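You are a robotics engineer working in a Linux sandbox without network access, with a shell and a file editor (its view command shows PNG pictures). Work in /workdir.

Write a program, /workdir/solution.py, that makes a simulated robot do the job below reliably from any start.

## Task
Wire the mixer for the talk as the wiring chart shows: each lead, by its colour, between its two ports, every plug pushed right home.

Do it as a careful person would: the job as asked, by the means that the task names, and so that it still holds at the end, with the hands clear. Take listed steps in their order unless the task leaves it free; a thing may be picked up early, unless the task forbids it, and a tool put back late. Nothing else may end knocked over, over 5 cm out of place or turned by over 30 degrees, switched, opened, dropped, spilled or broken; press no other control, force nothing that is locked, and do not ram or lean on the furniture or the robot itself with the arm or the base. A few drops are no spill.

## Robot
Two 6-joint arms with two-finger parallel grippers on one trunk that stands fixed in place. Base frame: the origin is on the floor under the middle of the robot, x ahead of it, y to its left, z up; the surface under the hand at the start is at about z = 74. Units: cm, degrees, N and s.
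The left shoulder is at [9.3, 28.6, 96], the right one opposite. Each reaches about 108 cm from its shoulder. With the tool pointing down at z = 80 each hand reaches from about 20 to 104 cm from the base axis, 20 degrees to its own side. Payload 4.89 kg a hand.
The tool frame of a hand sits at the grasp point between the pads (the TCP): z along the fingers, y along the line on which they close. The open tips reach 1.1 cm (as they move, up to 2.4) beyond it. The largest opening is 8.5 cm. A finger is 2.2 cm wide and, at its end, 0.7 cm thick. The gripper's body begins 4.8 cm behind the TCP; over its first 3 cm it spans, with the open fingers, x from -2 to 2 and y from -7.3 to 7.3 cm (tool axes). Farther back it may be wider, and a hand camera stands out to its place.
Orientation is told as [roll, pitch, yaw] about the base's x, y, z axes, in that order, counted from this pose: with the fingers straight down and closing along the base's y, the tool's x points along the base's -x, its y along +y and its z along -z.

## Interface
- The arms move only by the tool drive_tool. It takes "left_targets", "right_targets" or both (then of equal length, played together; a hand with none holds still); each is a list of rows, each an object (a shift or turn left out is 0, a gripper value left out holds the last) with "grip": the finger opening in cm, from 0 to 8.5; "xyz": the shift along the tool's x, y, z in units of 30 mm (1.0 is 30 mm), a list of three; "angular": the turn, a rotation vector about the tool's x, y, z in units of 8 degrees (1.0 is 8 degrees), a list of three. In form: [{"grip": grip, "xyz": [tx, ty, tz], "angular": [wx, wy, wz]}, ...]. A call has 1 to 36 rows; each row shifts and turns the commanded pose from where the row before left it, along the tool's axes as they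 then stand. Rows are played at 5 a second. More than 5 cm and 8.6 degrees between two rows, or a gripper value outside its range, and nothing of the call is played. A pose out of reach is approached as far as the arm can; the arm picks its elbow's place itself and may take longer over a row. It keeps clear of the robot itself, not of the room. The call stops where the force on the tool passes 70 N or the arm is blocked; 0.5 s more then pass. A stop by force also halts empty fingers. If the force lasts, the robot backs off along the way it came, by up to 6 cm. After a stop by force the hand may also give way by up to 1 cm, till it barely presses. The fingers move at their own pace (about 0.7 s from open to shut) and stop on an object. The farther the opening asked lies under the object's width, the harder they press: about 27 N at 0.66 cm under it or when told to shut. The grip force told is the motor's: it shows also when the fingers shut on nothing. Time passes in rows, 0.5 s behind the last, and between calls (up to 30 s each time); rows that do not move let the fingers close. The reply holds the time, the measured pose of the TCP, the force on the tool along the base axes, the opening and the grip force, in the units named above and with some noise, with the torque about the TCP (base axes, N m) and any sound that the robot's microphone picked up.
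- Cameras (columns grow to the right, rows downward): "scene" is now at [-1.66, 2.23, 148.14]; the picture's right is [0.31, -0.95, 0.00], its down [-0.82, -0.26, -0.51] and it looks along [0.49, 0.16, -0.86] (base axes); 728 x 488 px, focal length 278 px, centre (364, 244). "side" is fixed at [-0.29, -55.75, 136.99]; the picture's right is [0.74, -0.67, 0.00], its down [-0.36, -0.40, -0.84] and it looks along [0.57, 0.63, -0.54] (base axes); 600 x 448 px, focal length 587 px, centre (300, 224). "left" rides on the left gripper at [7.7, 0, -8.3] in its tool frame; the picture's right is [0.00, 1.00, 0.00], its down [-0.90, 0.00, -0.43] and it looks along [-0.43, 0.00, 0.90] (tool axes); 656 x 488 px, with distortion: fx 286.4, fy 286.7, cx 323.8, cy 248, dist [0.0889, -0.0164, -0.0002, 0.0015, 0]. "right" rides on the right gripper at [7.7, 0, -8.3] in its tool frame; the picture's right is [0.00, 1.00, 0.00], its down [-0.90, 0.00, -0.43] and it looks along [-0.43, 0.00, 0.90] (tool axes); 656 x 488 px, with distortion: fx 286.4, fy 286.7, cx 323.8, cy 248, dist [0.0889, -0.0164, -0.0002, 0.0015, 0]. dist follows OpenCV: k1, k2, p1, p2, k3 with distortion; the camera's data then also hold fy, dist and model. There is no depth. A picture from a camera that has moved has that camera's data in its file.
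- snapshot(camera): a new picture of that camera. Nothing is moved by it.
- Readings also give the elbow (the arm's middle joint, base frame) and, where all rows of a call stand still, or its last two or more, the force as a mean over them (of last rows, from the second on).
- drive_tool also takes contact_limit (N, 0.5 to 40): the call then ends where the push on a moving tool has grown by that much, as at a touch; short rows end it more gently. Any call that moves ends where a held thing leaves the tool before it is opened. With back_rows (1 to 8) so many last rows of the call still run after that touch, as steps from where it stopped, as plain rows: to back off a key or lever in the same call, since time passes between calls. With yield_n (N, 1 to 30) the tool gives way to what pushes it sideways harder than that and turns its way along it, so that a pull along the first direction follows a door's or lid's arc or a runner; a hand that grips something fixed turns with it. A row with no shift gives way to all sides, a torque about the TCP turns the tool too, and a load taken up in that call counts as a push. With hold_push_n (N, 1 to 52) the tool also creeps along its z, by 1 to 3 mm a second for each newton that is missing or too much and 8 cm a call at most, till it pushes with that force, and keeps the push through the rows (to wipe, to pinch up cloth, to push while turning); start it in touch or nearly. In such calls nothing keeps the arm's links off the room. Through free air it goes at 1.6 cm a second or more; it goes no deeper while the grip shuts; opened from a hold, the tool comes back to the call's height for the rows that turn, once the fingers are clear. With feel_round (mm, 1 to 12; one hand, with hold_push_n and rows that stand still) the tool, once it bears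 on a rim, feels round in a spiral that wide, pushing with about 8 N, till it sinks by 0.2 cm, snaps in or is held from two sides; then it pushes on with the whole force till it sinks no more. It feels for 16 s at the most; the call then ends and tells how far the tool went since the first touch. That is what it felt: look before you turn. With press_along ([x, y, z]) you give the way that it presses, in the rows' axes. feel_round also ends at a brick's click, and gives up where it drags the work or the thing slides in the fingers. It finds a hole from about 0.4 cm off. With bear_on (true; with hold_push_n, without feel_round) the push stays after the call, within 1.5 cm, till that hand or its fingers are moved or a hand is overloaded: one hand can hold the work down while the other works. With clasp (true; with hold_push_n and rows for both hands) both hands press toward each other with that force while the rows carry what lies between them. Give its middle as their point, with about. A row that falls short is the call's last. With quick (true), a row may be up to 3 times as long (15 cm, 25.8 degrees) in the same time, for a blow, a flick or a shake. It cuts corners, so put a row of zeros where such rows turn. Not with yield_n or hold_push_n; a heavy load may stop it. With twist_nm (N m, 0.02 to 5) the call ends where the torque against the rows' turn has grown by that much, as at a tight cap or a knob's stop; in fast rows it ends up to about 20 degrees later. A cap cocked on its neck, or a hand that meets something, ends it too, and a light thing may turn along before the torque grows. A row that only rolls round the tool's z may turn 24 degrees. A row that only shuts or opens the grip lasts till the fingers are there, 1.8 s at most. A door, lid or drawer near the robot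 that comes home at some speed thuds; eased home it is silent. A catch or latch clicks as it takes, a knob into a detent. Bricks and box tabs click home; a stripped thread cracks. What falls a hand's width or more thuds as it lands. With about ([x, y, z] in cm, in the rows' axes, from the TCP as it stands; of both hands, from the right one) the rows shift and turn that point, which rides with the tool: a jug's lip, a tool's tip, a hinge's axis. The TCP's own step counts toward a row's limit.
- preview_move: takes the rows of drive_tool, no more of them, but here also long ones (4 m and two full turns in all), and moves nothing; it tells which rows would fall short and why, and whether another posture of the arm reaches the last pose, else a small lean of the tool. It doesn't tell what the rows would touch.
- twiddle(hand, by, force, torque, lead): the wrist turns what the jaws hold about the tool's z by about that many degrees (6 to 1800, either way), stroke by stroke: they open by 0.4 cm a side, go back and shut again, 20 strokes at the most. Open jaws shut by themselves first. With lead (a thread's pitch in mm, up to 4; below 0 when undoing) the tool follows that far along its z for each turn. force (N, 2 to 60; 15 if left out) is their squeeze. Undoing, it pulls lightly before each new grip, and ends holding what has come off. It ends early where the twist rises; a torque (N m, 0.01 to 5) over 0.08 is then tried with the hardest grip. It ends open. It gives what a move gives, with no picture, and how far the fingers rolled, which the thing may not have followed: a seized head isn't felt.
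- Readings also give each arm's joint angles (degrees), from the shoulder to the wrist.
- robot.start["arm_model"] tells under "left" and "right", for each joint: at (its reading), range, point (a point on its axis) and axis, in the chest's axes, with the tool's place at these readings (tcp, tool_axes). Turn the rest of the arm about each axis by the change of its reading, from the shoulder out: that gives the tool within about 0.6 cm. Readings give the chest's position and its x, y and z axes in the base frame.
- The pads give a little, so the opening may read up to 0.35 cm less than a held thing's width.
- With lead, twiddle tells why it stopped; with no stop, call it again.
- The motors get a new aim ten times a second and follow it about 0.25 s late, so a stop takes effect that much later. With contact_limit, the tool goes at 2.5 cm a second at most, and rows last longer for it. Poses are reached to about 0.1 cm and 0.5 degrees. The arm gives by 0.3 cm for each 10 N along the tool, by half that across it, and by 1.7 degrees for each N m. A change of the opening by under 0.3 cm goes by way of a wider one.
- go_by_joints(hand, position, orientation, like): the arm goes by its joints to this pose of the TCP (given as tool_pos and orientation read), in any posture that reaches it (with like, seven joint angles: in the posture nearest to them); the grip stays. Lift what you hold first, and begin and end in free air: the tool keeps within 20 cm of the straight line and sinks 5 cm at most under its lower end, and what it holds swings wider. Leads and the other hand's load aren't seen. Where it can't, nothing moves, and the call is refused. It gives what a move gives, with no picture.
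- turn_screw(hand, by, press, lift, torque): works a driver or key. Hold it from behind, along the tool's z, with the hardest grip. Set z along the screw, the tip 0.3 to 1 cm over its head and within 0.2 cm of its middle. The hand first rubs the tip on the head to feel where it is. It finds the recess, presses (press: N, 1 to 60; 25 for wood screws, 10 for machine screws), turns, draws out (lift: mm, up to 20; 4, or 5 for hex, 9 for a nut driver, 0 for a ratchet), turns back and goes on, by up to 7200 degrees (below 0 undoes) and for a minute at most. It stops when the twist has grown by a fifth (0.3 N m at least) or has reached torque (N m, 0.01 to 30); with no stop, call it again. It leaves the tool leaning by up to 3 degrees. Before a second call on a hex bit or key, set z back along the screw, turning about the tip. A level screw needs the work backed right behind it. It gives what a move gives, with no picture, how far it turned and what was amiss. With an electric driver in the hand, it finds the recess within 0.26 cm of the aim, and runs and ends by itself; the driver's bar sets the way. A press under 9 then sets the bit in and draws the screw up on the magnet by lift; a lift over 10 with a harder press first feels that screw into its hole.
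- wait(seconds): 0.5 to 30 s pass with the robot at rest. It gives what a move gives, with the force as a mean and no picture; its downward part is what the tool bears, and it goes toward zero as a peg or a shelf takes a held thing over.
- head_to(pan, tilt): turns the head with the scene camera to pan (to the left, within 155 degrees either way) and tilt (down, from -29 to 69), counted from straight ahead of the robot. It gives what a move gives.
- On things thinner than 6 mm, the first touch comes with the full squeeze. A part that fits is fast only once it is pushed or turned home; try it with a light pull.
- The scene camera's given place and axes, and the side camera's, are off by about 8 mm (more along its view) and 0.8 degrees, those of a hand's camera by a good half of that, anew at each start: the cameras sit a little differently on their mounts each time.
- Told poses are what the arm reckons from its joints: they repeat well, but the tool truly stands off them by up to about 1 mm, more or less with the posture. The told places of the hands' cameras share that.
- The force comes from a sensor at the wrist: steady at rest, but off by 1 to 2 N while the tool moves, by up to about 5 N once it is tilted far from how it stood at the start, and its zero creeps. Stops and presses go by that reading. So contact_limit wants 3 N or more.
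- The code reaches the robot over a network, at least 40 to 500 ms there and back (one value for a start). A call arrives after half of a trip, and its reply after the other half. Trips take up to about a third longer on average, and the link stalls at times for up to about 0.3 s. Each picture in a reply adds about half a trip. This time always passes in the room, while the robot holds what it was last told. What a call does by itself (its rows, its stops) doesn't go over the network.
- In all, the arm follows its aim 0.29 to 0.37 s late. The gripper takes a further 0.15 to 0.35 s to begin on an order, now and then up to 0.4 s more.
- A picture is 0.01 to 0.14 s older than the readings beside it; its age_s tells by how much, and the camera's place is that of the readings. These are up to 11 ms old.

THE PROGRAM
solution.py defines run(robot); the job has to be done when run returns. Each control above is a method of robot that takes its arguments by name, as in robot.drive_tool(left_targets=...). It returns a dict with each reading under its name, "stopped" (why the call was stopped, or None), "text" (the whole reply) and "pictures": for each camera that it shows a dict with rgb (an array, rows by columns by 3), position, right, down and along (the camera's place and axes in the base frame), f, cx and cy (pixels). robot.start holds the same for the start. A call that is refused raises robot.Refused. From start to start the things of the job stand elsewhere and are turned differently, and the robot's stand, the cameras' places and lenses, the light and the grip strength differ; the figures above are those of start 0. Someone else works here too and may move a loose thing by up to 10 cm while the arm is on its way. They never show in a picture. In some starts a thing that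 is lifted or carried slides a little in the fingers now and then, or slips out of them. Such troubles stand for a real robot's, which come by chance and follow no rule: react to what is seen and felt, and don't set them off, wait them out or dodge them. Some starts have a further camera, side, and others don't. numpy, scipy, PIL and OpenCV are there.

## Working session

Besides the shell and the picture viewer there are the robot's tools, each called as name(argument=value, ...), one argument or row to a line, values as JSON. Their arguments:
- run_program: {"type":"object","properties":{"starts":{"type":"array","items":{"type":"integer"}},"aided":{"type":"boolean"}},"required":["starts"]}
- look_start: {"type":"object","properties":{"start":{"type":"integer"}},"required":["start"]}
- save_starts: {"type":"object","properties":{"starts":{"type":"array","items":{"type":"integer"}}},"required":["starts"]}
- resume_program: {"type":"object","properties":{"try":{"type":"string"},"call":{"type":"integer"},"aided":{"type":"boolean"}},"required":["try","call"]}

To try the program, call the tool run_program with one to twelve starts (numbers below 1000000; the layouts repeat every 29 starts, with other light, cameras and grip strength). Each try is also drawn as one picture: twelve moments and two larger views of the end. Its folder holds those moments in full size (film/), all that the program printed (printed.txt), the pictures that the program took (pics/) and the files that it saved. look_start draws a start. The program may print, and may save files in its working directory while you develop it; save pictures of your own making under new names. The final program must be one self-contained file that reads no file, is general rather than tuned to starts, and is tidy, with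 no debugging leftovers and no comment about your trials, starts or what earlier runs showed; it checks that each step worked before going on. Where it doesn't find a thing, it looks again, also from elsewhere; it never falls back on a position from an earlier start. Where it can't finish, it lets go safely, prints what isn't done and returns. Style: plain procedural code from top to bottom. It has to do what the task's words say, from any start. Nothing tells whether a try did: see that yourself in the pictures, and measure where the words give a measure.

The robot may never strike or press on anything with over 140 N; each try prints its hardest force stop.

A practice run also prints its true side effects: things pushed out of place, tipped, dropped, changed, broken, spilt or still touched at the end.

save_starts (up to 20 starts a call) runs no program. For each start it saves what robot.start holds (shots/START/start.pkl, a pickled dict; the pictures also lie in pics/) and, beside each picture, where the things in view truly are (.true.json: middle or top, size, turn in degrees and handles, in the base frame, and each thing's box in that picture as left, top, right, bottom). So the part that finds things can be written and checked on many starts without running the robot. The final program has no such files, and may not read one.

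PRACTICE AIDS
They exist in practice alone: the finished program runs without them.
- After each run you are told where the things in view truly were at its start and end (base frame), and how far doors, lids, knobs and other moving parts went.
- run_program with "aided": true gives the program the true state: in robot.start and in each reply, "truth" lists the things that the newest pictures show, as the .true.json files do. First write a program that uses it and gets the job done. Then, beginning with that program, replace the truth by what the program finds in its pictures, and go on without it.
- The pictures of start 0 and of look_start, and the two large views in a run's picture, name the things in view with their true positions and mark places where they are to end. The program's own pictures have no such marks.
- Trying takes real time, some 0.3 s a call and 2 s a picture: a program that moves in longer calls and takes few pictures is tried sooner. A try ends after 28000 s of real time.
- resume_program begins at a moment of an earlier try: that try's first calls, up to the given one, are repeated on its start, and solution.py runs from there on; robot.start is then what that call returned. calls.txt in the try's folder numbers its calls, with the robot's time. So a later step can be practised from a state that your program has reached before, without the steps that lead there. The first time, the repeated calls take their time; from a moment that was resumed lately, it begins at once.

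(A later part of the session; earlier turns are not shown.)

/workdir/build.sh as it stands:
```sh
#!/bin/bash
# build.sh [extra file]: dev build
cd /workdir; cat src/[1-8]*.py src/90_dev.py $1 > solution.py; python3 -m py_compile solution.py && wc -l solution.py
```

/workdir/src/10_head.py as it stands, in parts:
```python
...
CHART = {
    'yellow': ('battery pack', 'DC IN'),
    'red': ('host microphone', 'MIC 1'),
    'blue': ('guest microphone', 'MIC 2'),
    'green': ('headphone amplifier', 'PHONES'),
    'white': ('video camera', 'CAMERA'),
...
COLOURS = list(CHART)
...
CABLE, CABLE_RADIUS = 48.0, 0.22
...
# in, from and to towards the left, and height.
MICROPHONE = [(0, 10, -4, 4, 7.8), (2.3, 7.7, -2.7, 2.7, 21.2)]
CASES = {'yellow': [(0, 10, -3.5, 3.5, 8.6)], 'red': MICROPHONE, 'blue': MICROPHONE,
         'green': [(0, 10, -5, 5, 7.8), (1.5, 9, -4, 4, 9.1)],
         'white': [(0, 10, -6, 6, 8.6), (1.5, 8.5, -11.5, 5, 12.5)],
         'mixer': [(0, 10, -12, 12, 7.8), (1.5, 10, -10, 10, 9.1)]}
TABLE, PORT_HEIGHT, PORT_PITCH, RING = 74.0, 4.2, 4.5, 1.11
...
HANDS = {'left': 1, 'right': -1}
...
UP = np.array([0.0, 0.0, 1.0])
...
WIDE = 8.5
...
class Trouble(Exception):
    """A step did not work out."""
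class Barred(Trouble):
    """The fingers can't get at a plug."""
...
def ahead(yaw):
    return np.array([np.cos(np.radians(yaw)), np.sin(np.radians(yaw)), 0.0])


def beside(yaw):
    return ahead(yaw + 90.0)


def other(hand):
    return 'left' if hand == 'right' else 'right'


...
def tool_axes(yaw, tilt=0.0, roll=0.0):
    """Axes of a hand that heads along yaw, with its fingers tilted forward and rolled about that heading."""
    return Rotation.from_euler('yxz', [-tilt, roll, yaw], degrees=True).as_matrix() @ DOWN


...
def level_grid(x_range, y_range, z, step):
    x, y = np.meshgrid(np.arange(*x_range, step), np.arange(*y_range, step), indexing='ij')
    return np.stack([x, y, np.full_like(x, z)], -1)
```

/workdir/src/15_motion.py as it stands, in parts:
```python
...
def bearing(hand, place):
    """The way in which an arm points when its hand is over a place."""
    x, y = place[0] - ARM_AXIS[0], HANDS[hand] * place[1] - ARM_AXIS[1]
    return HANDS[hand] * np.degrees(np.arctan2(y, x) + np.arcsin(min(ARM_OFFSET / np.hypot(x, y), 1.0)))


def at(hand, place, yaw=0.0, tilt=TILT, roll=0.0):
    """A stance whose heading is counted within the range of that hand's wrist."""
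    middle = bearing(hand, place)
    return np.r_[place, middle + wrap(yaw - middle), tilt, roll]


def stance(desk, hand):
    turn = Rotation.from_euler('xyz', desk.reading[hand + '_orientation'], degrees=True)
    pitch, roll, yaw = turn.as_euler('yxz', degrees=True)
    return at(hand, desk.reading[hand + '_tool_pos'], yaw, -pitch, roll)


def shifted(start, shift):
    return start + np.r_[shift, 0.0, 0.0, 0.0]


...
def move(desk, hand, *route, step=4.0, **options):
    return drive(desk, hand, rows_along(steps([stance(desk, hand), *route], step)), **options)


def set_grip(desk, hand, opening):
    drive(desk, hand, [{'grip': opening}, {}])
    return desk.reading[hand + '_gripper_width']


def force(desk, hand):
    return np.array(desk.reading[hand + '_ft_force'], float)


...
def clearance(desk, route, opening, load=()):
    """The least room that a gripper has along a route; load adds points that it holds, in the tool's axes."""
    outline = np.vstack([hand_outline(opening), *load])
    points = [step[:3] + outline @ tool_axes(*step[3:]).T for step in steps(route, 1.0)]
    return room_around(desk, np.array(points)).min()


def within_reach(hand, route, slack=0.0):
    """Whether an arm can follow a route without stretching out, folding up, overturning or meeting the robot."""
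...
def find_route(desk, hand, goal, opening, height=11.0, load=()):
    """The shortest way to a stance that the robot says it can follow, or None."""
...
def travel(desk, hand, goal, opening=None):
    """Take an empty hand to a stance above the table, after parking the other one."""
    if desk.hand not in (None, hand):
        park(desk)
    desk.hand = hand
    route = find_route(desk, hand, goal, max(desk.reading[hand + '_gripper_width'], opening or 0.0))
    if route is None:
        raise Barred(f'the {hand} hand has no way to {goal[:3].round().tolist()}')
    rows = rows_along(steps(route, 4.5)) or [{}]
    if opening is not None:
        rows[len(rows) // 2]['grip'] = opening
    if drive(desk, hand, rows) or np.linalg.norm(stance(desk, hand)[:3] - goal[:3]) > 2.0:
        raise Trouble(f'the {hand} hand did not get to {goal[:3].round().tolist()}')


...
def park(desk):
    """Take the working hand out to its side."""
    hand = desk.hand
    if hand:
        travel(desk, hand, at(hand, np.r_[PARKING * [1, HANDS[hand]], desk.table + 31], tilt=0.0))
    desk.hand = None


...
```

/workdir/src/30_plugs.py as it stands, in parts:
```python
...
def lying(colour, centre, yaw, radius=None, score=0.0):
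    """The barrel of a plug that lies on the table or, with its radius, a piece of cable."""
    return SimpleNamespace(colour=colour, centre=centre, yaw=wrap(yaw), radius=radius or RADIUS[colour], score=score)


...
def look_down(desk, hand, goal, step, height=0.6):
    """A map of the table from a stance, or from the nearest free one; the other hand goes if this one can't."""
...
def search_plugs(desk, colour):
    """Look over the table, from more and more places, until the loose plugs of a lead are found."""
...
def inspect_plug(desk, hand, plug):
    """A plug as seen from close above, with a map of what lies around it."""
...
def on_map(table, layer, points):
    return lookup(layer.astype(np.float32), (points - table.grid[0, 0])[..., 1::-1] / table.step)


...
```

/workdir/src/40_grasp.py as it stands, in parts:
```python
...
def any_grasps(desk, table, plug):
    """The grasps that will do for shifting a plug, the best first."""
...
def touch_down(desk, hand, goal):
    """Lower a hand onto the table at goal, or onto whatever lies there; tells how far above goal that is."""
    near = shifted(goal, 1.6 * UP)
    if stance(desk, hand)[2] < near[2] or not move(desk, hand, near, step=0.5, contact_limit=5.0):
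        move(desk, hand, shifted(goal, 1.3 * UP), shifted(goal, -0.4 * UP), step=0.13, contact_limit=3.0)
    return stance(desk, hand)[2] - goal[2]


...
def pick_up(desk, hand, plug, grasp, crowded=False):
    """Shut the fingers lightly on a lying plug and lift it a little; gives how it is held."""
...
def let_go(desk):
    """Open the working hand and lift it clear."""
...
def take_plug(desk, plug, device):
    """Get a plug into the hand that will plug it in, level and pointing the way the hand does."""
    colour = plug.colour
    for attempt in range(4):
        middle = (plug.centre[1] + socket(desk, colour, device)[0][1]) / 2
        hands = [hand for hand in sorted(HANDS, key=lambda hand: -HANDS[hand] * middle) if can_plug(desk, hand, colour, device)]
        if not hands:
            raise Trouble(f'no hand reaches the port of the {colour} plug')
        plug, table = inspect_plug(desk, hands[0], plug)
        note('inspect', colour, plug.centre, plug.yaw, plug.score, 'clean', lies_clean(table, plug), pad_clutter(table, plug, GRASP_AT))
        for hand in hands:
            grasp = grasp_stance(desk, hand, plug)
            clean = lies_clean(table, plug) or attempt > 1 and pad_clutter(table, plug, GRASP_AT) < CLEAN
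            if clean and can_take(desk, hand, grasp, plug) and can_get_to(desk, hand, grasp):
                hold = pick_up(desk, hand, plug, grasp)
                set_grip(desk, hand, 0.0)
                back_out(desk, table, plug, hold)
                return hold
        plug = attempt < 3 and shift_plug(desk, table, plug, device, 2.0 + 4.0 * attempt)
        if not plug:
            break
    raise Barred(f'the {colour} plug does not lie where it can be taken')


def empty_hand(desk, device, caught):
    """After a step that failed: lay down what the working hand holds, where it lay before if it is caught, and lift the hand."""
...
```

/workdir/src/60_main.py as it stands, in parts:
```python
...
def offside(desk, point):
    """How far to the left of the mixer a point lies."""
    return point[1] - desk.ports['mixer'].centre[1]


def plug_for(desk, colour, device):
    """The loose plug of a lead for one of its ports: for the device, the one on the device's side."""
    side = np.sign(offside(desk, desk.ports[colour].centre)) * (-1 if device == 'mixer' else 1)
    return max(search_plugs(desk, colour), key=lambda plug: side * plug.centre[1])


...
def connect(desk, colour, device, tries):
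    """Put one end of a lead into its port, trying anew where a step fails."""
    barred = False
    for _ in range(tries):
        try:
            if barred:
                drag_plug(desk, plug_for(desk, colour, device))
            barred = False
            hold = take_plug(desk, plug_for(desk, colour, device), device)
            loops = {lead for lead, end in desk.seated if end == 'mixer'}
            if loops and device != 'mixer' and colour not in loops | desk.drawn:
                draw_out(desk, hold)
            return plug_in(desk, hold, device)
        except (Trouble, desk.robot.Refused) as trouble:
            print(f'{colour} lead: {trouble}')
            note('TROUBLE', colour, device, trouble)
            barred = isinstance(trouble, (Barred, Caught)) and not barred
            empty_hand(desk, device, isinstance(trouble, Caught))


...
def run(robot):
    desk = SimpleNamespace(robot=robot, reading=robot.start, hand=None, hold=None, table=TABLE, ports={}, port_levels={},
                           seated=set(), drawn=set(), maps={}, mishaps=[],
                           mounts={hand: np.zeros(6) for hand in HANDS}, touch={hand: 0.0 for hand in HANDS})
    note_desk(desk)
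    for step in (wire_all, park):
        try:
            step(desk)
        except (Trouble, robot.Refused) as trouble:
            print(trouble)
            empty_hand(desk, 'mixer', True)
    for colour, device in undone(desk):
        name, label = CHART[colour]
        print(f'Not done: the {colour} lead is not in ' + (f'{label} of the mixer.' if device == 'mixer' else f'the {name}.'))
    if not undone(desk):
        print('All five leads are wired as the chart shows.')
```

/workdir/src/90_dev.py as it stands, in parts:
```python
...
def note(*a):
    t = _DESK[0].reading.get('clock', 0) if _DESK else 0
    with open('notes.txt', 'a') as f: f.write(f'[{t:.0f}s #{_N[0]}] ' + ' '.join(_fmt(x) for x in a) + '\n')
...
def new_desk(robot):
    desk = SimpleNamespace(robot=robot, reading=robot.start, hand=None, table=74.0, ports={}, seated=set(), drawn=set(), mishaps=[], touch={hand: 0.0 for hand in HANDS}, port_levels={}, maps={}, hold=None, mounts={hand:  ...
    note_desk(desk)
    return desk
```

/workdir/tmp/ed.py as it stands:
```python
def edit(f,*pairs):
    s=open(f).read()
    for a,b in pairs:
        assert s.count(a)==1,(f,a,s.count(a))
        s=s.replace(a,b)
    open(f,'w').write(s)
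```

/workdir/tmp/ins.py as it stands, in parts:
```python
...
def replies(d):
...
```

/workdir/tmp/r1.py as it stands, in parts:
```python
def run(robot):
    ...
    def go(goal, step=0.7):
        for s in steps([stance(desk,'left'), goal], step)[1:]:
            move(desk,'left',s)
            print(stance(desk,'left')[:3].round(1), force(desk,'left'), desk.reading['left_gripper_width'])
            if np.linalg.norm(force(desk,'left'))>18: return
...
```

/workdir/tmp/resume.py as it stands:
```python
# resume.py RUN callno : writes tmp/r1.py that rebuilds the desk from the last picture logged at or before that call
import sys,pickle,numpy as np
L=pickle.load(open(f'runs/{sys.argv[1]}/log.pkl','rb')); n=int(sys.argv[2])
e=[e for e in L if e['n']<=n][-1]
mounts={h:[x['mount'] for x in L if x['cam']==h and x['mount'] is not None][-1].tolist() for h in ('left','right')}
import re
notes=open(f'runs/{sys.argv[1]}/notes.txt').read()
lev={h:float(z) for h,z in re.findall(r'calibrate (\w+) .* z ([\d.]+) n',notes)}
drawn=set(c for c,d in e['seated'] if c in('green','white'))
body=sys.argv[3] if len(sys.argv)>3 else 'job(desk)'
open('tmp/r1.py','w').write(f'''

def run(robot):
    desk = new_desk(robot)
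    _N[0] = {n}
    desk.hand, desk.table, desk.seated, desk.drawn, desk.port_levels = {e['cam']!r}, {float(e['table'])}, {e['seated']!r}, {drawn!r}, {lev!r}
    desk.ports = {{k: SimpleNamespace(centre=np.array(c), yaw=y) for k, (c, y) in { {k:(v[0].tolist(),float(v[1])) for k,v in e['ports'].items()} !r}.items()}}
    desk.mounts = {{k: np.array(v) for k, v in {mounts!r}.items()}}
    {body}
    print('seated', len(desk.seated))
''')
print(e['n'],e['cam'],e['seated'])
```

View /workdir/tmp/a.png

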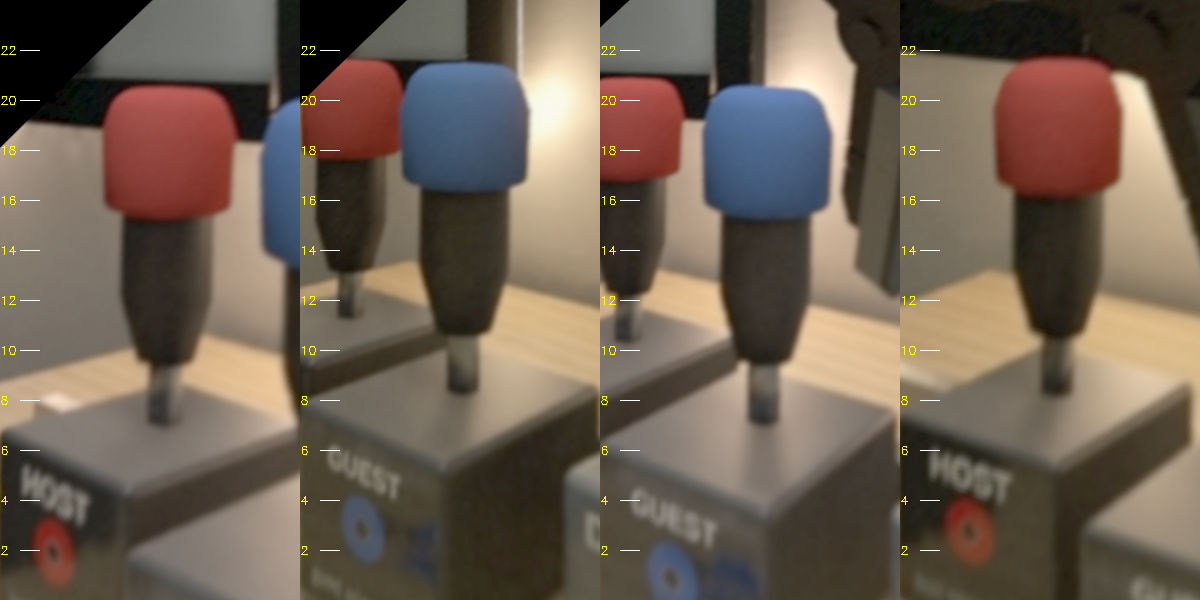

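```bash
cd /workdir && cat > src/50_free.py <<'E'


# ---------------------------------------------------------------- freeing a lead

def lift_microphone(desk, hand, name):
    """Take a microphone by its head and hold it out to the hand's side; gives the route that it went."""
    port = desk.ports[name]
    foot, axes = port.centre - PORT_HEIGHT * UP, np.array([ahead(port.yaw), beside(port.yaw), UP])
    head = foot + HEAD @ axes
    rest = SimpleNamespace(**dict(vars(desk), ports={key: value for key, value in desk.ports.items() if key != name}))
    for tilt, turn in product(range(0, 70, 10), (0, -20, 20, -40, 40)):
        grasp = at(hand, head, bearing(hand, head) + turn, tilt)
        route = [shifted(grasp, 9 * UP), grasp]
        if within_reach(hand, route, -1.0) and clearance(rest, route, WIDE) > 1.5:
            break
    else:
        raise Trouble(f'the {hand} hand does not reach the {CHART[name][0]}')
    travel(desk, hand, route[0], WIDE)
    if move(desk, hand, grasp, step=0.5, contact_limit=5.0) or not 4.0 < set_grip(desk, hand, 0.0) < 6.0:
        raise Trouble(f'the fingers did not shut on the {CHART[name][0]}')
    corners = foot + np.array(list(product((0, 5, 10), (-4, 0, 4), (0, 7.8)))) @ axes
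    rest.reading = desk.reading
    aside = at(hand, [46.0, 45.0 * HANDS[hand], head[2] + 16.0], 0.0, tilt)
    route = find_route(rest, hand, aside, 5.2, HEAD[2] + 5.0, [(corners - head) @ tool_axes(*grasp[3:])])
    if route is None:
        raise Trouble(f'found no way for the {CHART[name][0]}')
    note('lift', name, grasp, desk.reading[hand + '_gripper_width'], np.array(route))
    move(desk, hand, shifted(route[0], 2 * UP), step=0.4)
    note('weight', force(desk, hand), desk.reading[hand + '_gripper_width'])
    move(desk, hand, *route[1:], step=2.0)
    note('aside', force(desk, hand), desk.reading[hand + '_gripper_width'])
    desk.ports, desk.hand, desk.busy, desk.maps = rest.ports, None, hand, {}
    return route


def put_microphone_back(desk, name, port, route):
    """Stand a lifted microphone in its place again."""
    park(desk)
    desk.hand, desk.busy, desk.maps = desk.busy, None, {}
    move(desk, desk.hand, *route[:0:-1], step=2.0)
    note('down', touch_down(desk, desk.hand, route[0]), force(desk, desk.hand))
    set_grip(desk, desk.hand, WIDE)
    move(desk, desk.hand, shifted(route[0], 9 * UP), step=1.0)
    desk.ports[name] = port


def draw_forward(desk, hand, colour, port):
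    """Draw a lead by its outer plug towards the robot, till it is off the place of a lifted device."""
    place = lying(colour, port.centre + 5.0 * ahead(port.yaw), port.yaw)
    for back, out in ((23, 0), (19, 14), (23, -10)):
        plug, table = inspect_plug(desk, hand, plug_for(desk, colour, colour))
        _, grasp, crowded = next((way for way in any_grasps(desk, table, plug) if way[0] == hand), (None, None, None))
        if grasp is None:
            raise Barred(f'the {colour} plug does not lie where it can be taken')
        front = port.centre + [-back, HANDS[hand] * out, 0.0]
        spots = [place.centre, front] if plug.centre[0] > port.centre[0] else [front]
        route = [shifted(grasp, UP)] + [at(hand, np.r_[spot[:2], grasp[2] + 4.0], *grasp[3:]) for spot in spots]
        note('forward', np.array(route), clearance(desk, route, 1.5), within_reach(hand, route))
        if not within_reach(hand, route) or clearance(desk, route, 1.5) < 0.2:
            continue
        pick_up(desk, hand, plug, grasp, crowded)
        if move(desk, hand, *route, step=1.0, contact_limit=4.0):
            note('taut', stance(desk, hand), force(desk, hand))
            move(desk, hand, shifted(stance(desk, hand), 2.0 * ahead(0)))
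        touch_down(desk, hand, shifted(stance(desk, hand), (grasp[2] - stance(desk, hand)[2]) * UP))
        let_go(desk)
        table = look_down(desk, hand, np.r_[place.centre + [0.0, 0.0, 22.0], 0.0, 0.0, 0.0], 0.1, CABLE_RADIUS)
        points = place.centre + level_grid((-5.5, 5.0), (-4.2, 4.2), 0.0, 0.1) @ [ahead(port.yaw), beside(port.yaw), UP]
        note('left on place', table and 0.01 * np.sum(on_map(table, table.shares[colour], points) > 0.5))
        if table and 0.01 * np.sum(on_map(table, table.shares[colour], points) > 0.5) < 0.3:
            return
    raise Trouble(f'the {colour} lead stays under a microphone')


def free_lead(desk, colour):
    """Where microphones stand on a lead, lift them in turn with one hand while the other draws the lead out."""
    plugs = search_plugs(desk, colour)
    line = np.linspace(plugs[0].centre, plugs[-1].centre, 60)
    microphones = [name for name in COLOURS if CASES[name] is MICROPHONE]
    for name in sorted(microphones, key=lambda name: -abs(offside(desk, desk.ports[name].centre))):
        port = desk.ports[name]
        if np.linalg.norm((line - port.centre - 5.0 * ahead(port.yaw))[:, :2], axis=1).min() < 3.8:
            hand = 'left' if offside(desk, port.centre) > 0 else 'right'
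            route = lift_microphone(desk, other(hand), name)
            try:
                draw_forward(desk, hand, colour, port)
            except (Trouble, desk.robot.Refused) as trouble:
                print(f'{colour} lead: {trouble}')
                empty_hand(desk, colour, True)
            put_microphone_back(desk, name, port, route)
E
python3 - <<'E'
exec(open('tmp/ed.py').read())
edit('src/10_head.py',("MICROPHONE = [(0, 10, -4, 4, 7.8), (2.3, 7.7, -2.7, 2.7, 21.2)]\n","MICROPHONE, HEAD = [(0, 10, -4, 4, 7.8), (2.3, 7.7, -2.7, 2.7, 21.2)], np.array([5.0, 0.0, 18.3])\n"))
edit('src/15_motion.py',("""    if desk.hand not in (None, hand):
        park(desk)
""","""    if hand == desk.busy:
        raise Barred(f'the {hand} hand is not free')
    if desk.hand not in (None, hand):
        park(desk)
"""))
edit('src/60_main.py',("hand=None, hold=None, table","hand=None, busy=None, hold=None, table"))
edit('src/90_dev.py',("hand=None, table","hand=None, busy=None, table"))
E
python3 tmp/resume.py 020_start216 46 "
    free_lead(desk,'yellow'); look_down(desk,'left',np.r_[52,20,104,0,0,0],0.2)
" && ./build.sh tmp/r1.py
```

```text
46 left set()
1510 solution.py
```

resume_program(
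  try="020_start216",
  call=46,
)

```text
start 216: the program crashed; ended at 230 s after 69 calls; force stops 0; side effects: td guest is still touched; picture: runs/028_start216/film.png
truly, at the start (base frame, cm): yellow lead middle [62.0, 14.2, 74.2]; yellow plug middle [66.8, 40.1, 74.6], turned 8.0 degrees; yellow plug middle [57.0, -11.7, 74.6], turned 164.0 degrees; red lead middle [34.9, -0.2, 74.3]; red plug middle [32.5, 27.1, 74.7], turned -142.0 degrees; red plug middle [37.3, -27.5, 74.7], turned -68.0 degrees; blue lead middle [53.1, -8.8, 74.3]; blue plug middle [52.1, 18.6, 74.7], turned -153.0 degrees; blue plug middle [53.9, -36.1, 74.7], turned -8.0 degrees; green lead middle [43.1, -7.7, 74.3]; green plug middle [43.5, 19.7, 74.7], turned -170.0 degrees; green plug middle [42.6, -35.1, 74.7], turned -173.0 degrees; white lead middle [49.8, 5.8, 74.3]; white plug middle [47.3, 32.2, 74.6], turned -178.0 degrees; white plug middle [49.5, -20.6, 74.6], turned 4.0 degrees; host microphone middle [66.1, 28.0, 84.7], turned -90.0 degrees
truly, at the end (base frame, cm): yellow lead middle [62.0, 14.2, 74.2]; yellow plug middle [66.9, 40.1, 74.6], turned 42.0 degrees; yellow plug middle [57.0, -11.7, 74.6], turned 162.0 degrees; red lead middle [34.9, -0.2, 74.3]; red plug middle [32.5, 27.1, 74.7], turned -142.0 degrees; red plug middle [37.3, -27.5, 74.7], turned -68.0 degrees; blue lead middle [53.1, -8.8, 74.3]; blue plug middle [52.1, 18.6, 74.7], turned -153.0 degrees; blue plug middle [53.9, -36.1, 74.7], turned -8.0 degrees; green lead middle [43.1, -7.7, 74.3]; green plug middle [43.5, 19.7, 74.7], turned -170.0 degrees; green plug middle [42.6, -35.1, 74.7], turned -173.0 degrees; white lead middle [49.8, 5.8, 74.3]; white plug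 middle [47.3, 32.2, 74.6], turned -178.0 degrees; white plug middle [49.5, -20.6, 74.6], turned 4.0 degrees; guest microphone middle [63.2, 17.2, 84.7], turned -88.0 degrees
yellow lead: the yellow lead stays under a microphone
Traceback (most recent call last):
  File "solution.py", line 1508, in run
    free_lead(desk,'yellow'); look_down(desk,'left',np.r_[52,20,104,0,0,0],0.2)
    ~~~~~~~~~^^^^^^^^^^^^^^^
  File "solution.py", line 1315, in free_lead
    route = lift_microphone(desk, other(hand), name)
  File "solution.py", line 1251, in lift_microphone
    raise Trouble(f'the fingers did not shut on the {CHART[name][0]}')
<run_path>.Trouble: the fingers did not shut on the guest microphone
```

```bash
cd /workdir && cat runs/028_start216/notes.txt | cut -c1-600
```

```text
[123s #68] search yellow [([66.5, 40.0], 80, 1.1), ([56.8, -11.5], -100, 1.07)]
[140s #75] lift red [66.25, 28.1, 92.5, 41.05, 20.0, 0.0] 5.33 [[66.31, 28.11, 92.68, 41.17, 20.2, -0.09], [63.31, 28.11, 103.5, 41.17, 20.2, -0.09], [54.31, 28.11, 103.5, 41.17, 20.2, -0.09], [34.0, -45.0, 108.5, 0.0, 20.0, 0.0], [43.0, -45.0, 108.5, 0.0, 20.0, 0.0], [46.0, -45.0, 108.5, 0.0, 20.0, 0.0]]
[144s #76] weight [-0.5, -0.2, -16.4] 5.33
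[157s #78] aside [-0.4, 0.2, -16.4] 5.33
[179s #93] search yellow [([66.7, 40.0], 78, 1.09), ([56.7, -11.6], -104, 1.05)]
[182s #96] forward [[66.77, 39.82, 77.64, 78.0, 0.0, 0.0], [66.25, 28.1, 80.64, 78.0, 0.0, 0.0], [38.25, 28.1, 80.64, 78.0, 0.0, 0.0]] -2.14 True
[182s #96] search yellow [([66.7, 40.0], 78, 1.09), ([56.7, -11.6], -104, 1.05)]
[187s #99] forward [[66.73, 39.78, 77.64, 79.5, 0.0, 0.0], [66.25, 28.1, 80.64, 79.5, 0.0, 0.0], [42.25, 42.1, 80.64, 79.5, 0.0, 0.0]] -3.19 True
[187s #99] search yellow [([66.7, 40.0], 78, 1.09), ([56.7, -11.6], -104, 1.05)]
[192s #102] forward [[66.72, 39.78, 77.64, 79.5, 0.0, 0.0], [66.25, 28.1, 80.64, 79.5, 0.0, 0.0], [38.25, 18.1, 80.64, 79.5, 0.0, 0.0]] -2.34 True
[220s #110] down 3.5 [-1.2, 0.1, -15.5]
```

```bash
cd /workdir && python3 - <<'E'
import re
for l in open('runs/028_start216/replies.txt'):
    n=int(l.split()[0][1:])
    if n>=104 or 70<n<80:
        g=lambda k:(re.search(k+r': ([^|]*)\|',l) or [0,''])[1]
        print(l[:l.index('clock')][:200], g('clock'),g('right_tool_pos'),g('right_orientation'),g('right_ft_force'),g('right_wrist_torque'),g('right_gripper_width'), l[l.index('head pan'):][30:200].strip())
E
```

```text
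#72 drive_tool {'right_targets': 21}  133.2  [66.5, 27.95, 101.23]  [-0.1, -19.9, 40.8]  [-0.9, -0.6, -0.7]  [0.09, -0.19, 0.01]  8.53  
#73 drive_tool {'right_targets': 18, 'contact_limit': 5.0}  137.6  [66.21, 28.18, 92.63]  [-0.1, -20.1, 41.3]  [-1.2, -0.4, -0.8]  [0.06, -0.23, 0.0]  8.53  
#74 drive_tool {'right_targets': 2}  140.1  [66.31, 28.11, 92.68]  [-0.1, -20.2, 41.2]  [0.2, -3.0, 1.6]  [0.09, -0.21, -0.02]  5.33  
#76 drive_tool {'right_targets': 5}  143.8  [66.27, 28.2, 94.61]  [-0.1, -20.0, 41.2]  [-0.5, -0.2, -16.4]  [0.02, -0.16, 0.0]  5.33  
#77 drive_tool {'right_targets': 36}  151.8  [40.72, -20.66, 106.89]  [0.2, -19.8, 13.6]  [-0.6, 0.5, -16.2]  [-0.08, -0.12, -0.03]  5.33  
#78 drive_tool {'right_targets': 20}  156.6  [45.91, -44.98, 108.42]  [0.2, -19.8, -0.2]  [-0.4, 0.2, -16.4]  [-0.04, -0.06, 0.0]  5.33  
#104 drive_tool {'left_targets': 2}  195.7  [45.9, -45.0, 108.44]  [0.1, -19.8, -0.2]  [-1.6, 0.1, -15.9]  [-0.03, -0.22, 0.02]  5.33  
#105 drive_tool {'left_targets': 6, 'contact_limit': 4.0}  200.1  [45.9, -45.0, 108.44]  [0.1, -19.8, -0.2]  [-1.2, -0.3, -16.4]  [0.01, -0.19, 0.01]  5.33  
#107 drive_tool {'left_targets': 12}  203.5  [45.89, -45.01, 108.44]  [0.2, -19.8, -0.2]  [-1.3, -0.5, -16.0]  [0.03, -0.17, 0.02]  5.33  
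#108 drive_tool {'right_targets': 36}  211.5  [48.62, 7.49, 104.82]  [-0.4, -20.4, 30.0]  [-0.8, 0.4, -15.6]  [-0.05, -0.13, -0.03]  5.33  
#109 drive_tool {'right_targets': 16}  215.5  [63.27, 28.13, 103.4]  [-0.1, -20.4, 41.4]  [-1.5, -0.1, -16.7]  [0.0, -0.24, -0.05]  5.33  
#110 drive_tool {'right_targets': 20, 'contact_limit': 5.0}  219.9  [65.77, 28.02, 96.18]  [-0.1, -20.4, 40.9]  [-1.2, 0.1, -15.5]  [0.07, -0.25, 0.01]  5.33  stopped in row 18 (right hand): the force on the tool changed by as much as was asked; the commanded pose now lies on the row's line, as far along as the tool got
#111 drive_tool {'right_targets': 2}  222.6  [65.73, 28.11, 96.09]  [-0.1, -20.3, 40.9]  [-0.9, 0.6, -0.3]  [-0.06, -0.18, -0.05]  8.53  
#112 drive_tool {'right_targets': 6}  224.6  [66.28, 28.07, 101.64]  [-0.1, -20.2, 41.4]  [-1.3, 0.5, -0.6]  [-0.04, -0.26, -0.07]  8.53  
#114 drive_tool {'right_targets': 3}  226.1  [63.19, 18.87, 101.54]  [-0.2, -9.9, 37.5]  [-0.9, 0.1, -0.2]  [-0.01, -0.16, 0.0]  8.53  
#115 drive_tool {'right_targets': 19, 'contact_limit': 5.0}  230.2  [63.28, 18.89, 94.58]  [0.0, -10.1, 38.0]  [-0.7, 0.2, 0.4]  [-0.07, -0.18, -0.01]  8.53  stopped in row 17 (right hand): the force on the tool changed by as much as was asked; the commanded pose now lies on the row's line, as far along as the tool got
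```

View /workdir/runs/028_start216/film.png

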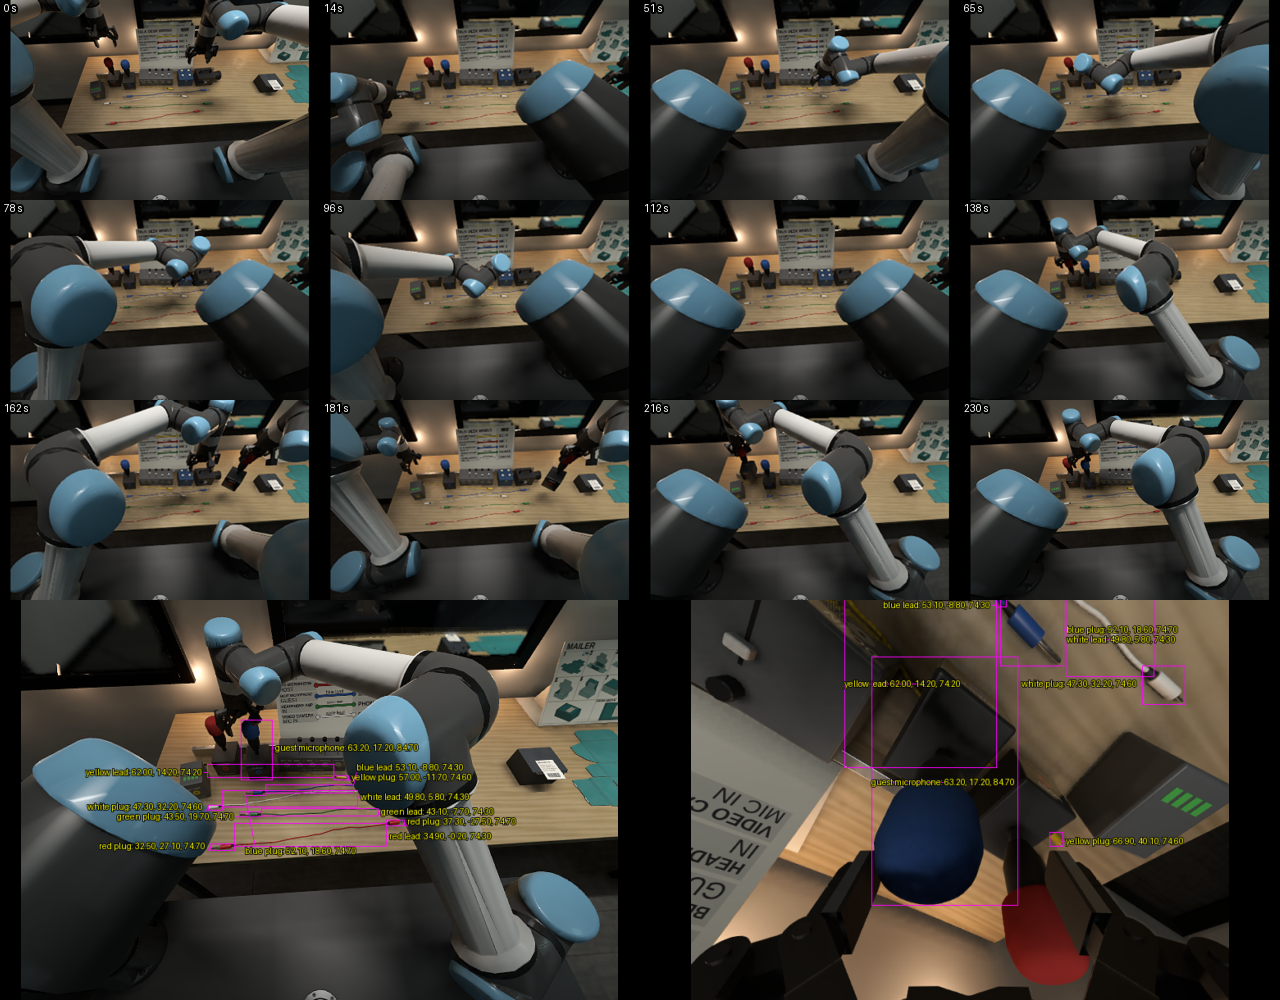

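```bash
cd /workdir && grep "^#7[46] " runs/028_start216/replies.txt | grep -o "right_grasp_force: [0-9.]*"; python3 - <<'E'
exec(open('tmp/ed.py').read())
edit('src/50_free.py',("""    move(desk, desk.hand, *route[:0:-1], step=2.0)
    note('down', touch_down(desk, desk.hand, route[0]), force(desk, desk.hand))
""","""    move(desk, desk.hand, *route[:0:-1], shifted(route[0], 3.5 * UP), step=2.0)
    for _ in range(20):
        if force(desk, desk.hand)[2] < -4.0:
            move(desk, desk.hand, shifted(stance(desk, desk.hand), -0.3 * UP))
    note('down', stance(desk, desk.hand) - route[0], force(desk, desk.hand))
"""),
("""        _, grasp, crowded = next((way for way in any_grasps(desk, table, plug) if way[0] == hand), (None, None, None))
        if grasp is None:
            raise Barred(f'the {colour} plug does not lie where it can be taken')
""",""),
("""        route = [shifted(grasp, UP)] + [at(hand, np.r_[spot[:2], grasp[2] + 4.0], *grasp[3:]) for spot in spots]
        note('forward', np.array(route), clearance(desk, route, 1.5), within_reach(hand, route))
        if not within_reach(hand, route) or clearance(desk, route, 1.5) < 0.2:
            continue
""","""        for taker, grasp, crowded in any_grasps(desk, table, plug):
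            route = [shifted(grasp, UP)] + [np.r_[spot[:2], grasp[2] + 4.0, grasp[3:]] for spot in spots]
            if taker == hand and within_reach(hand, route) and clearance(desk, route, 1.5) > 0.2:
                break
        else:
            continue
        note('forward', np.array(route), clearance(desk, route, 1.5))
"""))
E
sed -i 's/^e=\[e for e in L if e\[.n.\]<=n\]\[-1\]$/e=[e for e in L if e["n"]<=n][-1]\nif n<50: e=dict(e,ports=[x for x in L if x["n"]>n][0]["ports"],table=[x for x in L if x["n"]>n][0]["table"])/' tmp/resume.py
python3 tmp/resume.py 020_start230 46 "
    port=desk.ports['blue']; route=lift_microphone(desk,'right','blue')
    for _ in range(3):
        r=robot.wait(seconds=30); print(r['right_ft_force'], r['right_grasp_force'])
    put_microphone_back(desk,'blue',port,route)
" && ./build.sh tmp/r1.py
```

```text
right_grasp_force: 39.4
right_grasp_force: 39.2
46 left set()
1516 solution.py
```

resume_program(
  try="020_start230",
  call=46,
)

```text
start 230: the program ran to its end; ended at 224 s after 18 calls; force stops 0; side effects: td guest tipped; td guest was pushed out of place; picture: runs/029_start230/film.png
truly, at the start (base frame, cm): yellow lead middle [47.0, 10.6, 74.3]; yellow plug middle [46.1, 36.9, 74.6], turned 180.0 degrees; yellow plug middle [47.7, -15.8, 74.6], turned -89.0 degrees; red lead middle [36.2, 9.1, 74.3]; red plug middle [31.7, 36.1, 74.7], turned -11.0 degrees; red plug middle [39.8, -17.8, 74.7], turned 179.0 degrees; blue lead middle [55.2, 8.0, 74.3]; blue plug middle [54.9, 35.4, 74.7], turned -158.0 degrees; blue plug middle [55.4, -19.4, 74.7], turned -4.0 degrees; green lead middle [37.8, 0.5, 74.3]; green plug middle [40.7, 27.7, 74.7], turned -157.0 degrees; green plug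 middle [34.7, -26.7, 74.7], turned -172.0 degrees; white lead middle [48.5, -2.7, 74.3]; white plug middle [52.6, 23.6, 74.6], turned 171.0 degrees; white plug middle [44.3, -29.0, 74.6], turned 141.0 degrees; headphone amplifier middle [64.3, -17.5, 78.5], turned -85.0 degrees
truly, at the end (base frame, cm): yellow lead middle [47.0, 10.6, 74.3]; yellow plug middle [46.1, 36.9, 74.6], turned 178.0 degrees; yellow plug middle [47.7, -15.8, 74.6], turned -88.0 degrees; red lead middle [36.2, 9.1, 74.3]; red plug middle [31.7, 36.1, 74.7], turned -8.0 degrees; red plug middle [39.8, -17.8, 74.7], turned 178.0 degrees; blue lead middle [54.9, 8.3, 74.3]; blue plug middle [54.9, 35.6, 74.7], turned -177.0 degrees; blue plug middle [55.4, -19.1, 74.7], turned 4.0 degrees; green lead middle [37.8, 0.5, 74.3]; green plug middle [38.2, 27.8, 74.7], turned 174.0 degrees; green plug middle [34.7, -26.7, 74.7], turned 161.0 degrees; white lead middle [48.2, -2.7, 74.3]; white plug middle [49.2, 23.8, 74.6], turned -178.0 degrees; white plug middle [44.3, -29.0, 74.6], turned 164.0 degrees; host microphone middle [63.7, 32.4, 84.6], turned -86.0 degrees
[-0.1, 0.7, -15.3] 19.8
[-0.6, 0.2, -15.7] 19.2
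[-0.6, 0.5, -15.4] 19.3
seated 0
```

```bash
cd /workdir && cat runs/029_start230/notes.txt | cut -c1-600
```

```text
[105s #53] lift blue [65.96, 21.96, 92.27, 58.12, 10.0, 0.0] 5.32 [[66.14, 21.89, 92.47, 57.86, 10.3, -0.2], [66.14, 21.89, 103.27, 57.86, 10.3, -0.2], [66.14, 21.89, 103.27, 57.86, 10.3, -0.2], [46.0, -45.0, 108.27, 0.0, 10.0, 0.0], [46.0, -45.0, 108.27, 0.0, 10.0, 0.0], [46.0, -45.0, 108.27, 0.0, 10.0, 0.0]]
[107s #54] weight [-0.5, 0.3, -15.6] 5.32
[116s #56] aside [-0.5, 0.6, -15.6] 5.32
[219s #59] down [0.27, -0.11, 3.87, -0.32, 0.4, -0.1] [-3.8, -2.2, -0.7]
```

```bash
cd /workdir && cat > tmp/rp.py <<'E'
import re,sys
h=sys.argv[2]; a,b=int(sys.argv[3]),int(sys.argv[4])
for l in open(f'runs/{sys.argv[1]}/replies.txt'):
    if not l.startswith('#') or 'clock' not in l: continue
    n=int(l.split()[0][1:])
    if a<=n<=b:
        g=lambda k:(re.search(k+r': ([^|]*)\|',l) or [0,''])[1]
        print(l[:l.index('clock')][:80], g('clock'),g(h+'_tool_pos'),g(h+'_orientation'),g(h+'_ft_force'),g(h+'_wrist_torque'),g(h+'_gripper_width'), l[l.index('head pan'):][28:140].strip())
E
python3 tmp/rp.py 029_start230 right 50 70
```

```text
#50 drive_tool {'right_targets': 20}  98.2  [66.08, 21.88, 101.07]  [0.2, -9.8, 58.1]  [0.1, 0.4, 0.1]  [-0.06, 0.01, 0.0]  8.5  
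#51 drive_tool {'right_targets': 18, 'contact_limit': 5.0}  102.5  [66.02, 22.01, 92.34]  [0.2, -9.9, 58.0]  [-0.2, 0.6, 0.5]  [-0.12, -0.01, 0.01]  8.5  
#52 drive_tool {'right_targets': 2}  104.7  [66.14, 21.89, 92.47]  [-0.2, -10.3, 57.9]  [4.2, -2.8, 3.6]  [-0.06, 0.03, -0.01]  5.32  
#54 drive_tool {'right_targets': 5}  106.7  [66.03, 22.05, 94.22]  [-0.2, -10.1, 58.0]  [-0.5, 0.3, -15.6]  [-0.1, -0.06, -0.01]  5.32  
#55 drive_tool {'right_targets': 36}  114.5  [48.74, -35.83, 107.59]  [-0.1, -10.0, 8.1]  [-0.6, 0.8, -15.3]  [-0.12, -0.01, -0.02]  5.32  
#56 drive_tool {'right_targets': 5}  116.2  [46.02, -45.1, 108.3]  [0.1, -9.9, 0.3]  [-0.5, 0.6, -15.6]  [-0.08, -0.04, -0.02]  5.32  
#57 drive_tool {'right_targets': 36}  216.5  [65.99, 19.94, 103.43]  [-0.2, -10.0, 56.1]  [-0.2, -0.2, -15.6]  [-0.05, -0.03, 0.0]  5.32  
#58 drive_tool {'right_targets': 5}  218.1  [66.46, 21.81, 96.36]  [-0.3, -10.6, 57.6]  [-2.0, -1.2, -6.9]  [-0.01, -0.09, 0.02]  5.32  
#59 drive_tool {'right_targets': 1}  219.0  [66.41, 21.78, 96.34]  [-0.3, -10.7, 57.6]  [-3.8, -2.2, -0.7]  [-0.06, -0.1, -0.01]  5.32  
#60 drive_tool {'right_targets': 2}  221.9  [66.34, 21.91, 96.54]  [-0.4, -10.7, 57.6]  [-4.3, 2.0, -2.1]  [-0.08, -0.16, -0.02]  8.5  
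#61 drive_tool {'right_targets': 5}  224.4  [66.29, 21.89, 100.49]  [0.0, -9.8, 57.9]  [-0.8, -0.1, 0.4]  [-0.01, -0.11, -0.01]  8.5  
```

View /workdir/runs/029_start230/film.png

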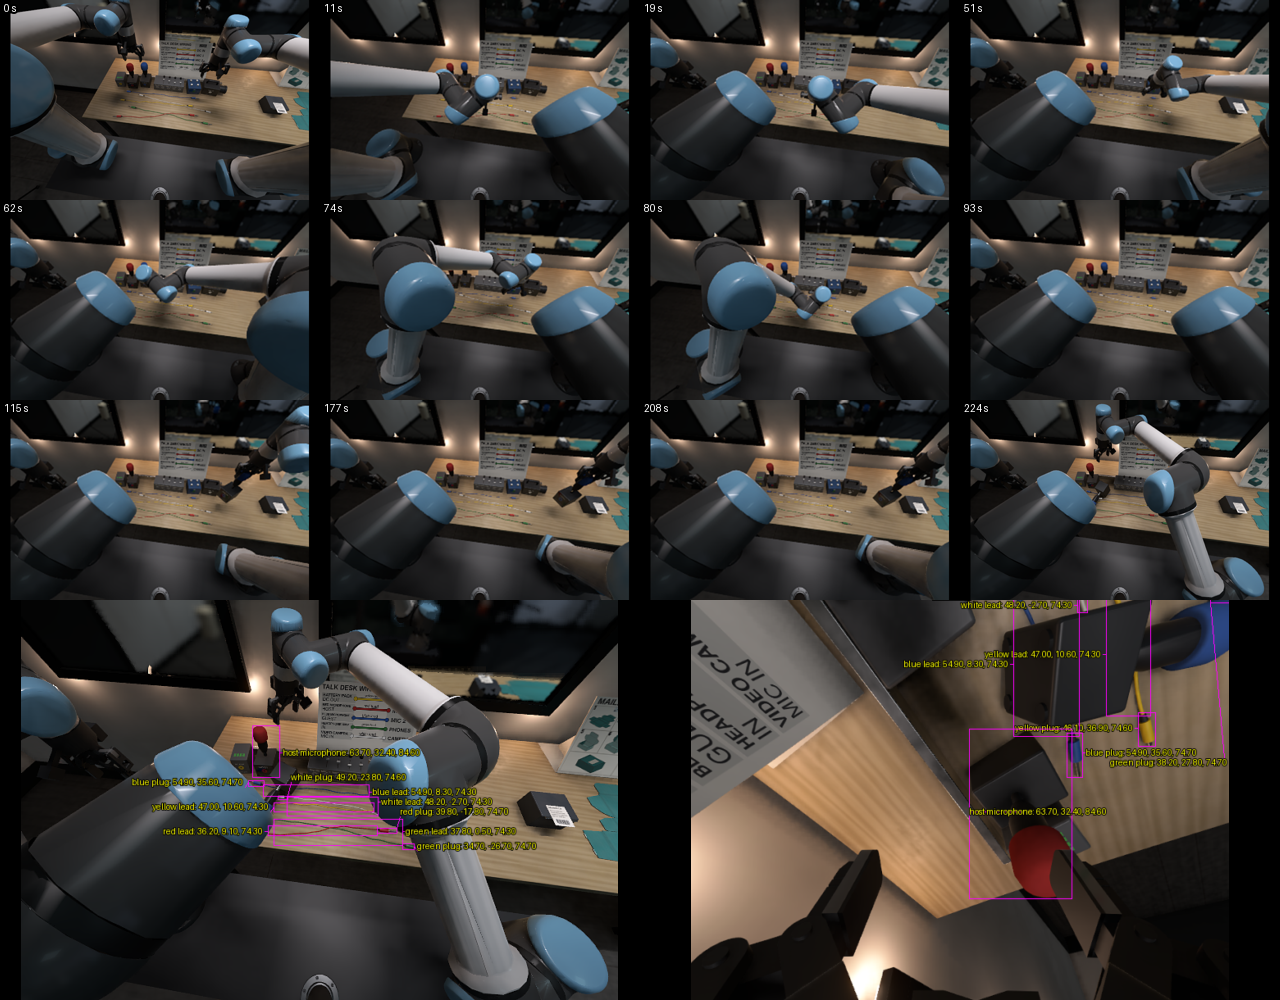

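```bash
cd /workdir && python3 - <<'E'
s=open('src/50_free.py').read()
a=s.index('def put_microphone_back'); b=s.index('def draw_forward')
s=s[:a]+'''def put_microphone_back(desk, name, port, route):
    """Stand a lifted microphone in its place again, a little off the rail, and let go once it is right down."""
    park(desk)
    hand = desk.hand = desk.busy
    desk.busy, desk.maps = None, {}
    move(desk, hand, *route[:0:-1], step=2.0)
    for back in (1.0, 2.0, 3.5):
        move(desk, hand, shifted(route[0], [-back, 0.0, 7.0]), step=1.0)
        move(desk, hand, shifted(route[0], [-back, 0.0, -1.5]), step=0.3, contact_limit=10.0)
        note('down', stance(desk, hand) - route[0], force(desk, hand))
        if stance(desk, hand)[2] < route[0][2] + 1.5:
            break
    set_grip(desk, hand, WIDE)
    move(desk, hand, shifted(stance(desk, hand), 9 * UP), step=1.0)
    port.centre, desk.ports[name] = port.centre - back * ahead(0), port


'''+s[b:]
s=s.replace("move(desk, hand, shifted(route[0], 2 * UP), step=0.4)","move(desk, hand, shifted(route[0], [-1.0, 0.0, 2.0]), shifted(route[0], [-1.0, 0.0, 6.0]), step=0.5)")
open('src/50_free.py','w').write(s)
E
python3 tmp/resume.py 020_start216 46 "
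    free_lead(desk,'yellow'); look_down(desk,'left',np.r_[52,20,104,0,0,0],0.2)
" && ./build.sh tmp/r1.py
```

```text
46 left set()
1516 solution.py
```

resume_program(
  try="020_start216",
  call=46,
)

```text
start 216: the program ran to its end; ended at 379 s after 123 calls; force stops 0; side effects: none; picture: runs/030_start216/film.png
truly, at the start (base frame, cm): yellow lead middle [62.0, 14.2, 74.2]; yellow plug middle [66.8, 40.1, 74.6], turned 8.0 degrees; yellow plug middle [57.0, -11.7, 74.6], turned 164.0 degrees; red lead middle [34.9, -0.2, 74.3]; red plug middle [32.5, 27.1, 74.7], turned -142.0 degrees; red plug middle [37.3, -27.5, 74.7], turned -68.0 degrees; blue lead middle [53.1, -8.8, 74.3]; blue plug middle [52.1, 18.6, 74.7], turned -153.0 degrees; blue plug middle [53.9, -36.1, 74.7], turned -8.0 degrees; green lead middle [43.1, -7.7, 74.3]; green plug middle [43.5, 19.7, 74.7], turned -170.0 degrees; green plug middle [42.6, -35.1, 74.7], turned -173.0 degrees; white lead middle [49.8, 5.8, 74.3]; white plug middle [47.3, 32.2, 74.6], turned -178.0 degrees; white plug middle [49.5, -20.6, 74.6], turned 4.0 degrees; host microphone middle [66.1, 28.0, 84.7], turned -90.0 degrees
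truly, at the end (base frame, cm): yellow lead middle [52.7, 7.2, 74.6]; yellow plug middle [35.6, 16.8, 74.6], turned 3.0 degrees; yellow plug middle [57.0, -11.7, 74.6], turned -9.0 degrees; red lead middle [34.9, -0.2, 74.3]; red plug middle [32.5, 27.1, 74.7], turned 29.0 degrees; red plug middle [37.3, -27.5, 74.7], turned 33.0 degrees; blue lead middle [53.1, -8.8, 74.3]; blue plug middle [52.1, 18.6, 74.7], turned 123.0 degrees; blue plug middle [53.9, -36.1, 74.7], turned 1.0 degrees; green lead middle [43.1, -7.7, 74.3]; green plug middle [43.5, 19.7, 74.7], turned 159.0 degrees; green plug middle [42.6, -35.1, 74.7], turned -176.0 degrees; white lead middle [49.7, 5.9, 74.3]; white plug middle [47.1, 32.3, 74.6], turned 178.0 degrees; white plug middle [49.5, -20.5, 74.6], turned 49.0 degrees; guest microphone middle [62.7, 17.6, 84.6], turned -84.0 degrees
seated 0
```

```bash
cd /workdir && cat runs/030_start216/notes.txt | cut -c1-300
```

```text
[122s #68] search yellow [([66.7, 40.1], 78, 1.1), ([56.7, -11.5], -100, 1.06)]
[138s #75] lift red [66.0, 27.95, 92.36, 41.08, 20.0, 0.0] 5.33 [[66.05, 27.82, 92.4, 40.7, 20.3, -0.28], [63.05, 27.82, 103.36, 40.7, 20.3, -0.28], [54.05, 27.82, 103.36, 40.7, 20.3, -0.28], [34.0, -45.0, 108.36, 0.0, 20.0, 0.0], [43.0, -45.0, 108.36, 0.0, 20.0, 0.0], [46.0, -45.0, 108.36, 0.0, 20.
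[143s #76] weight [-1.0, -0.4, -16.1] 5.33
[155s #78] aside [-1.5, 0.2, -15.6] 5.28
[177s #93] search yellow [([66.6, 40.1], 80, 1.1), ([56.8, -11.6], -100, 1.06)]
[180s #96] forward [[66.94, 39.89, 77.63, -100.5, 0.0, -5.0], [66.0, 27.95, 80.63, -100.5, 0.0, -5.0], [38.0, 27.95, 80.63, -100.5, 0.0, -5.0]] 0.91
[201s #104] pick yellow left [66.94, 39.89, 76.63, -100.5, 0.0, -5.0] above -0.08 gap -0.02 width 1.12 F [-0.4, 0.1, 0.1] 17.8 hold [0.18, -0.0, 2.02]
[216s #106] taut [47.61, 27.95, 80.6, -100.43, 0.3, -4.9] [1.8, -1.0, -0.9]
[236s #115] left on place 0.0
[259s #121] down [-0.94, -0.02, 1.04, -0.1, -0.0, 0.28] [-0.1, 1.4, -13.2]
[273s #128] lift blue [63.16, 17.16, 92.36, 36.68, 0.0, 0.0] 5.33 [[63.23, 17.14, 92.29, 36.3, -0.5, -0.3], [63.23, 17.14, 103.36, 36.3, -0.5, -0.3], [63.23, 17.14, 103.36, 36.3, -0.5, -0.3], [46.0, -45.0, 108.36, 0.0, 0.0, 0.0], [46.0, -45.0, 108.36, 0.0, 0.0, 0.0], [46.0, -45.0, 108.36, 0.0, 0.0, 
[277s #129] weight [-0.2, 0.4, -15.2] 5.33
[285s #130] aside [-0.3, 0.7, -15.1] 5.33
[295s #136] search yellow [([56.8, -11.4], -102, 1.07), ([49.6, 28.1], 80, 1.04)]
[301s #139] forward [[49.65, 27.97, 77.5, 78.0, 0.0, 0.0], [35.16, 16.98, 80.5, 78.0, 0.0, 0.0]] 3.51
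[318s #147] pick yellow left [49.65, 27.97, 76.5, 78.0, 0.0, 0.0] above -0.06 gap -0.0 width 1.17 F [-0.7, 0.2, 0.1] 16.9 hold [-0.24, -0.0, 1.85]
[346s #157] left on place 0.0
[365s #162] down [-0.94, -0.03, 0.63, -0.2, 0.0, 0.0] [0.7, 1.0, -12.5]
```

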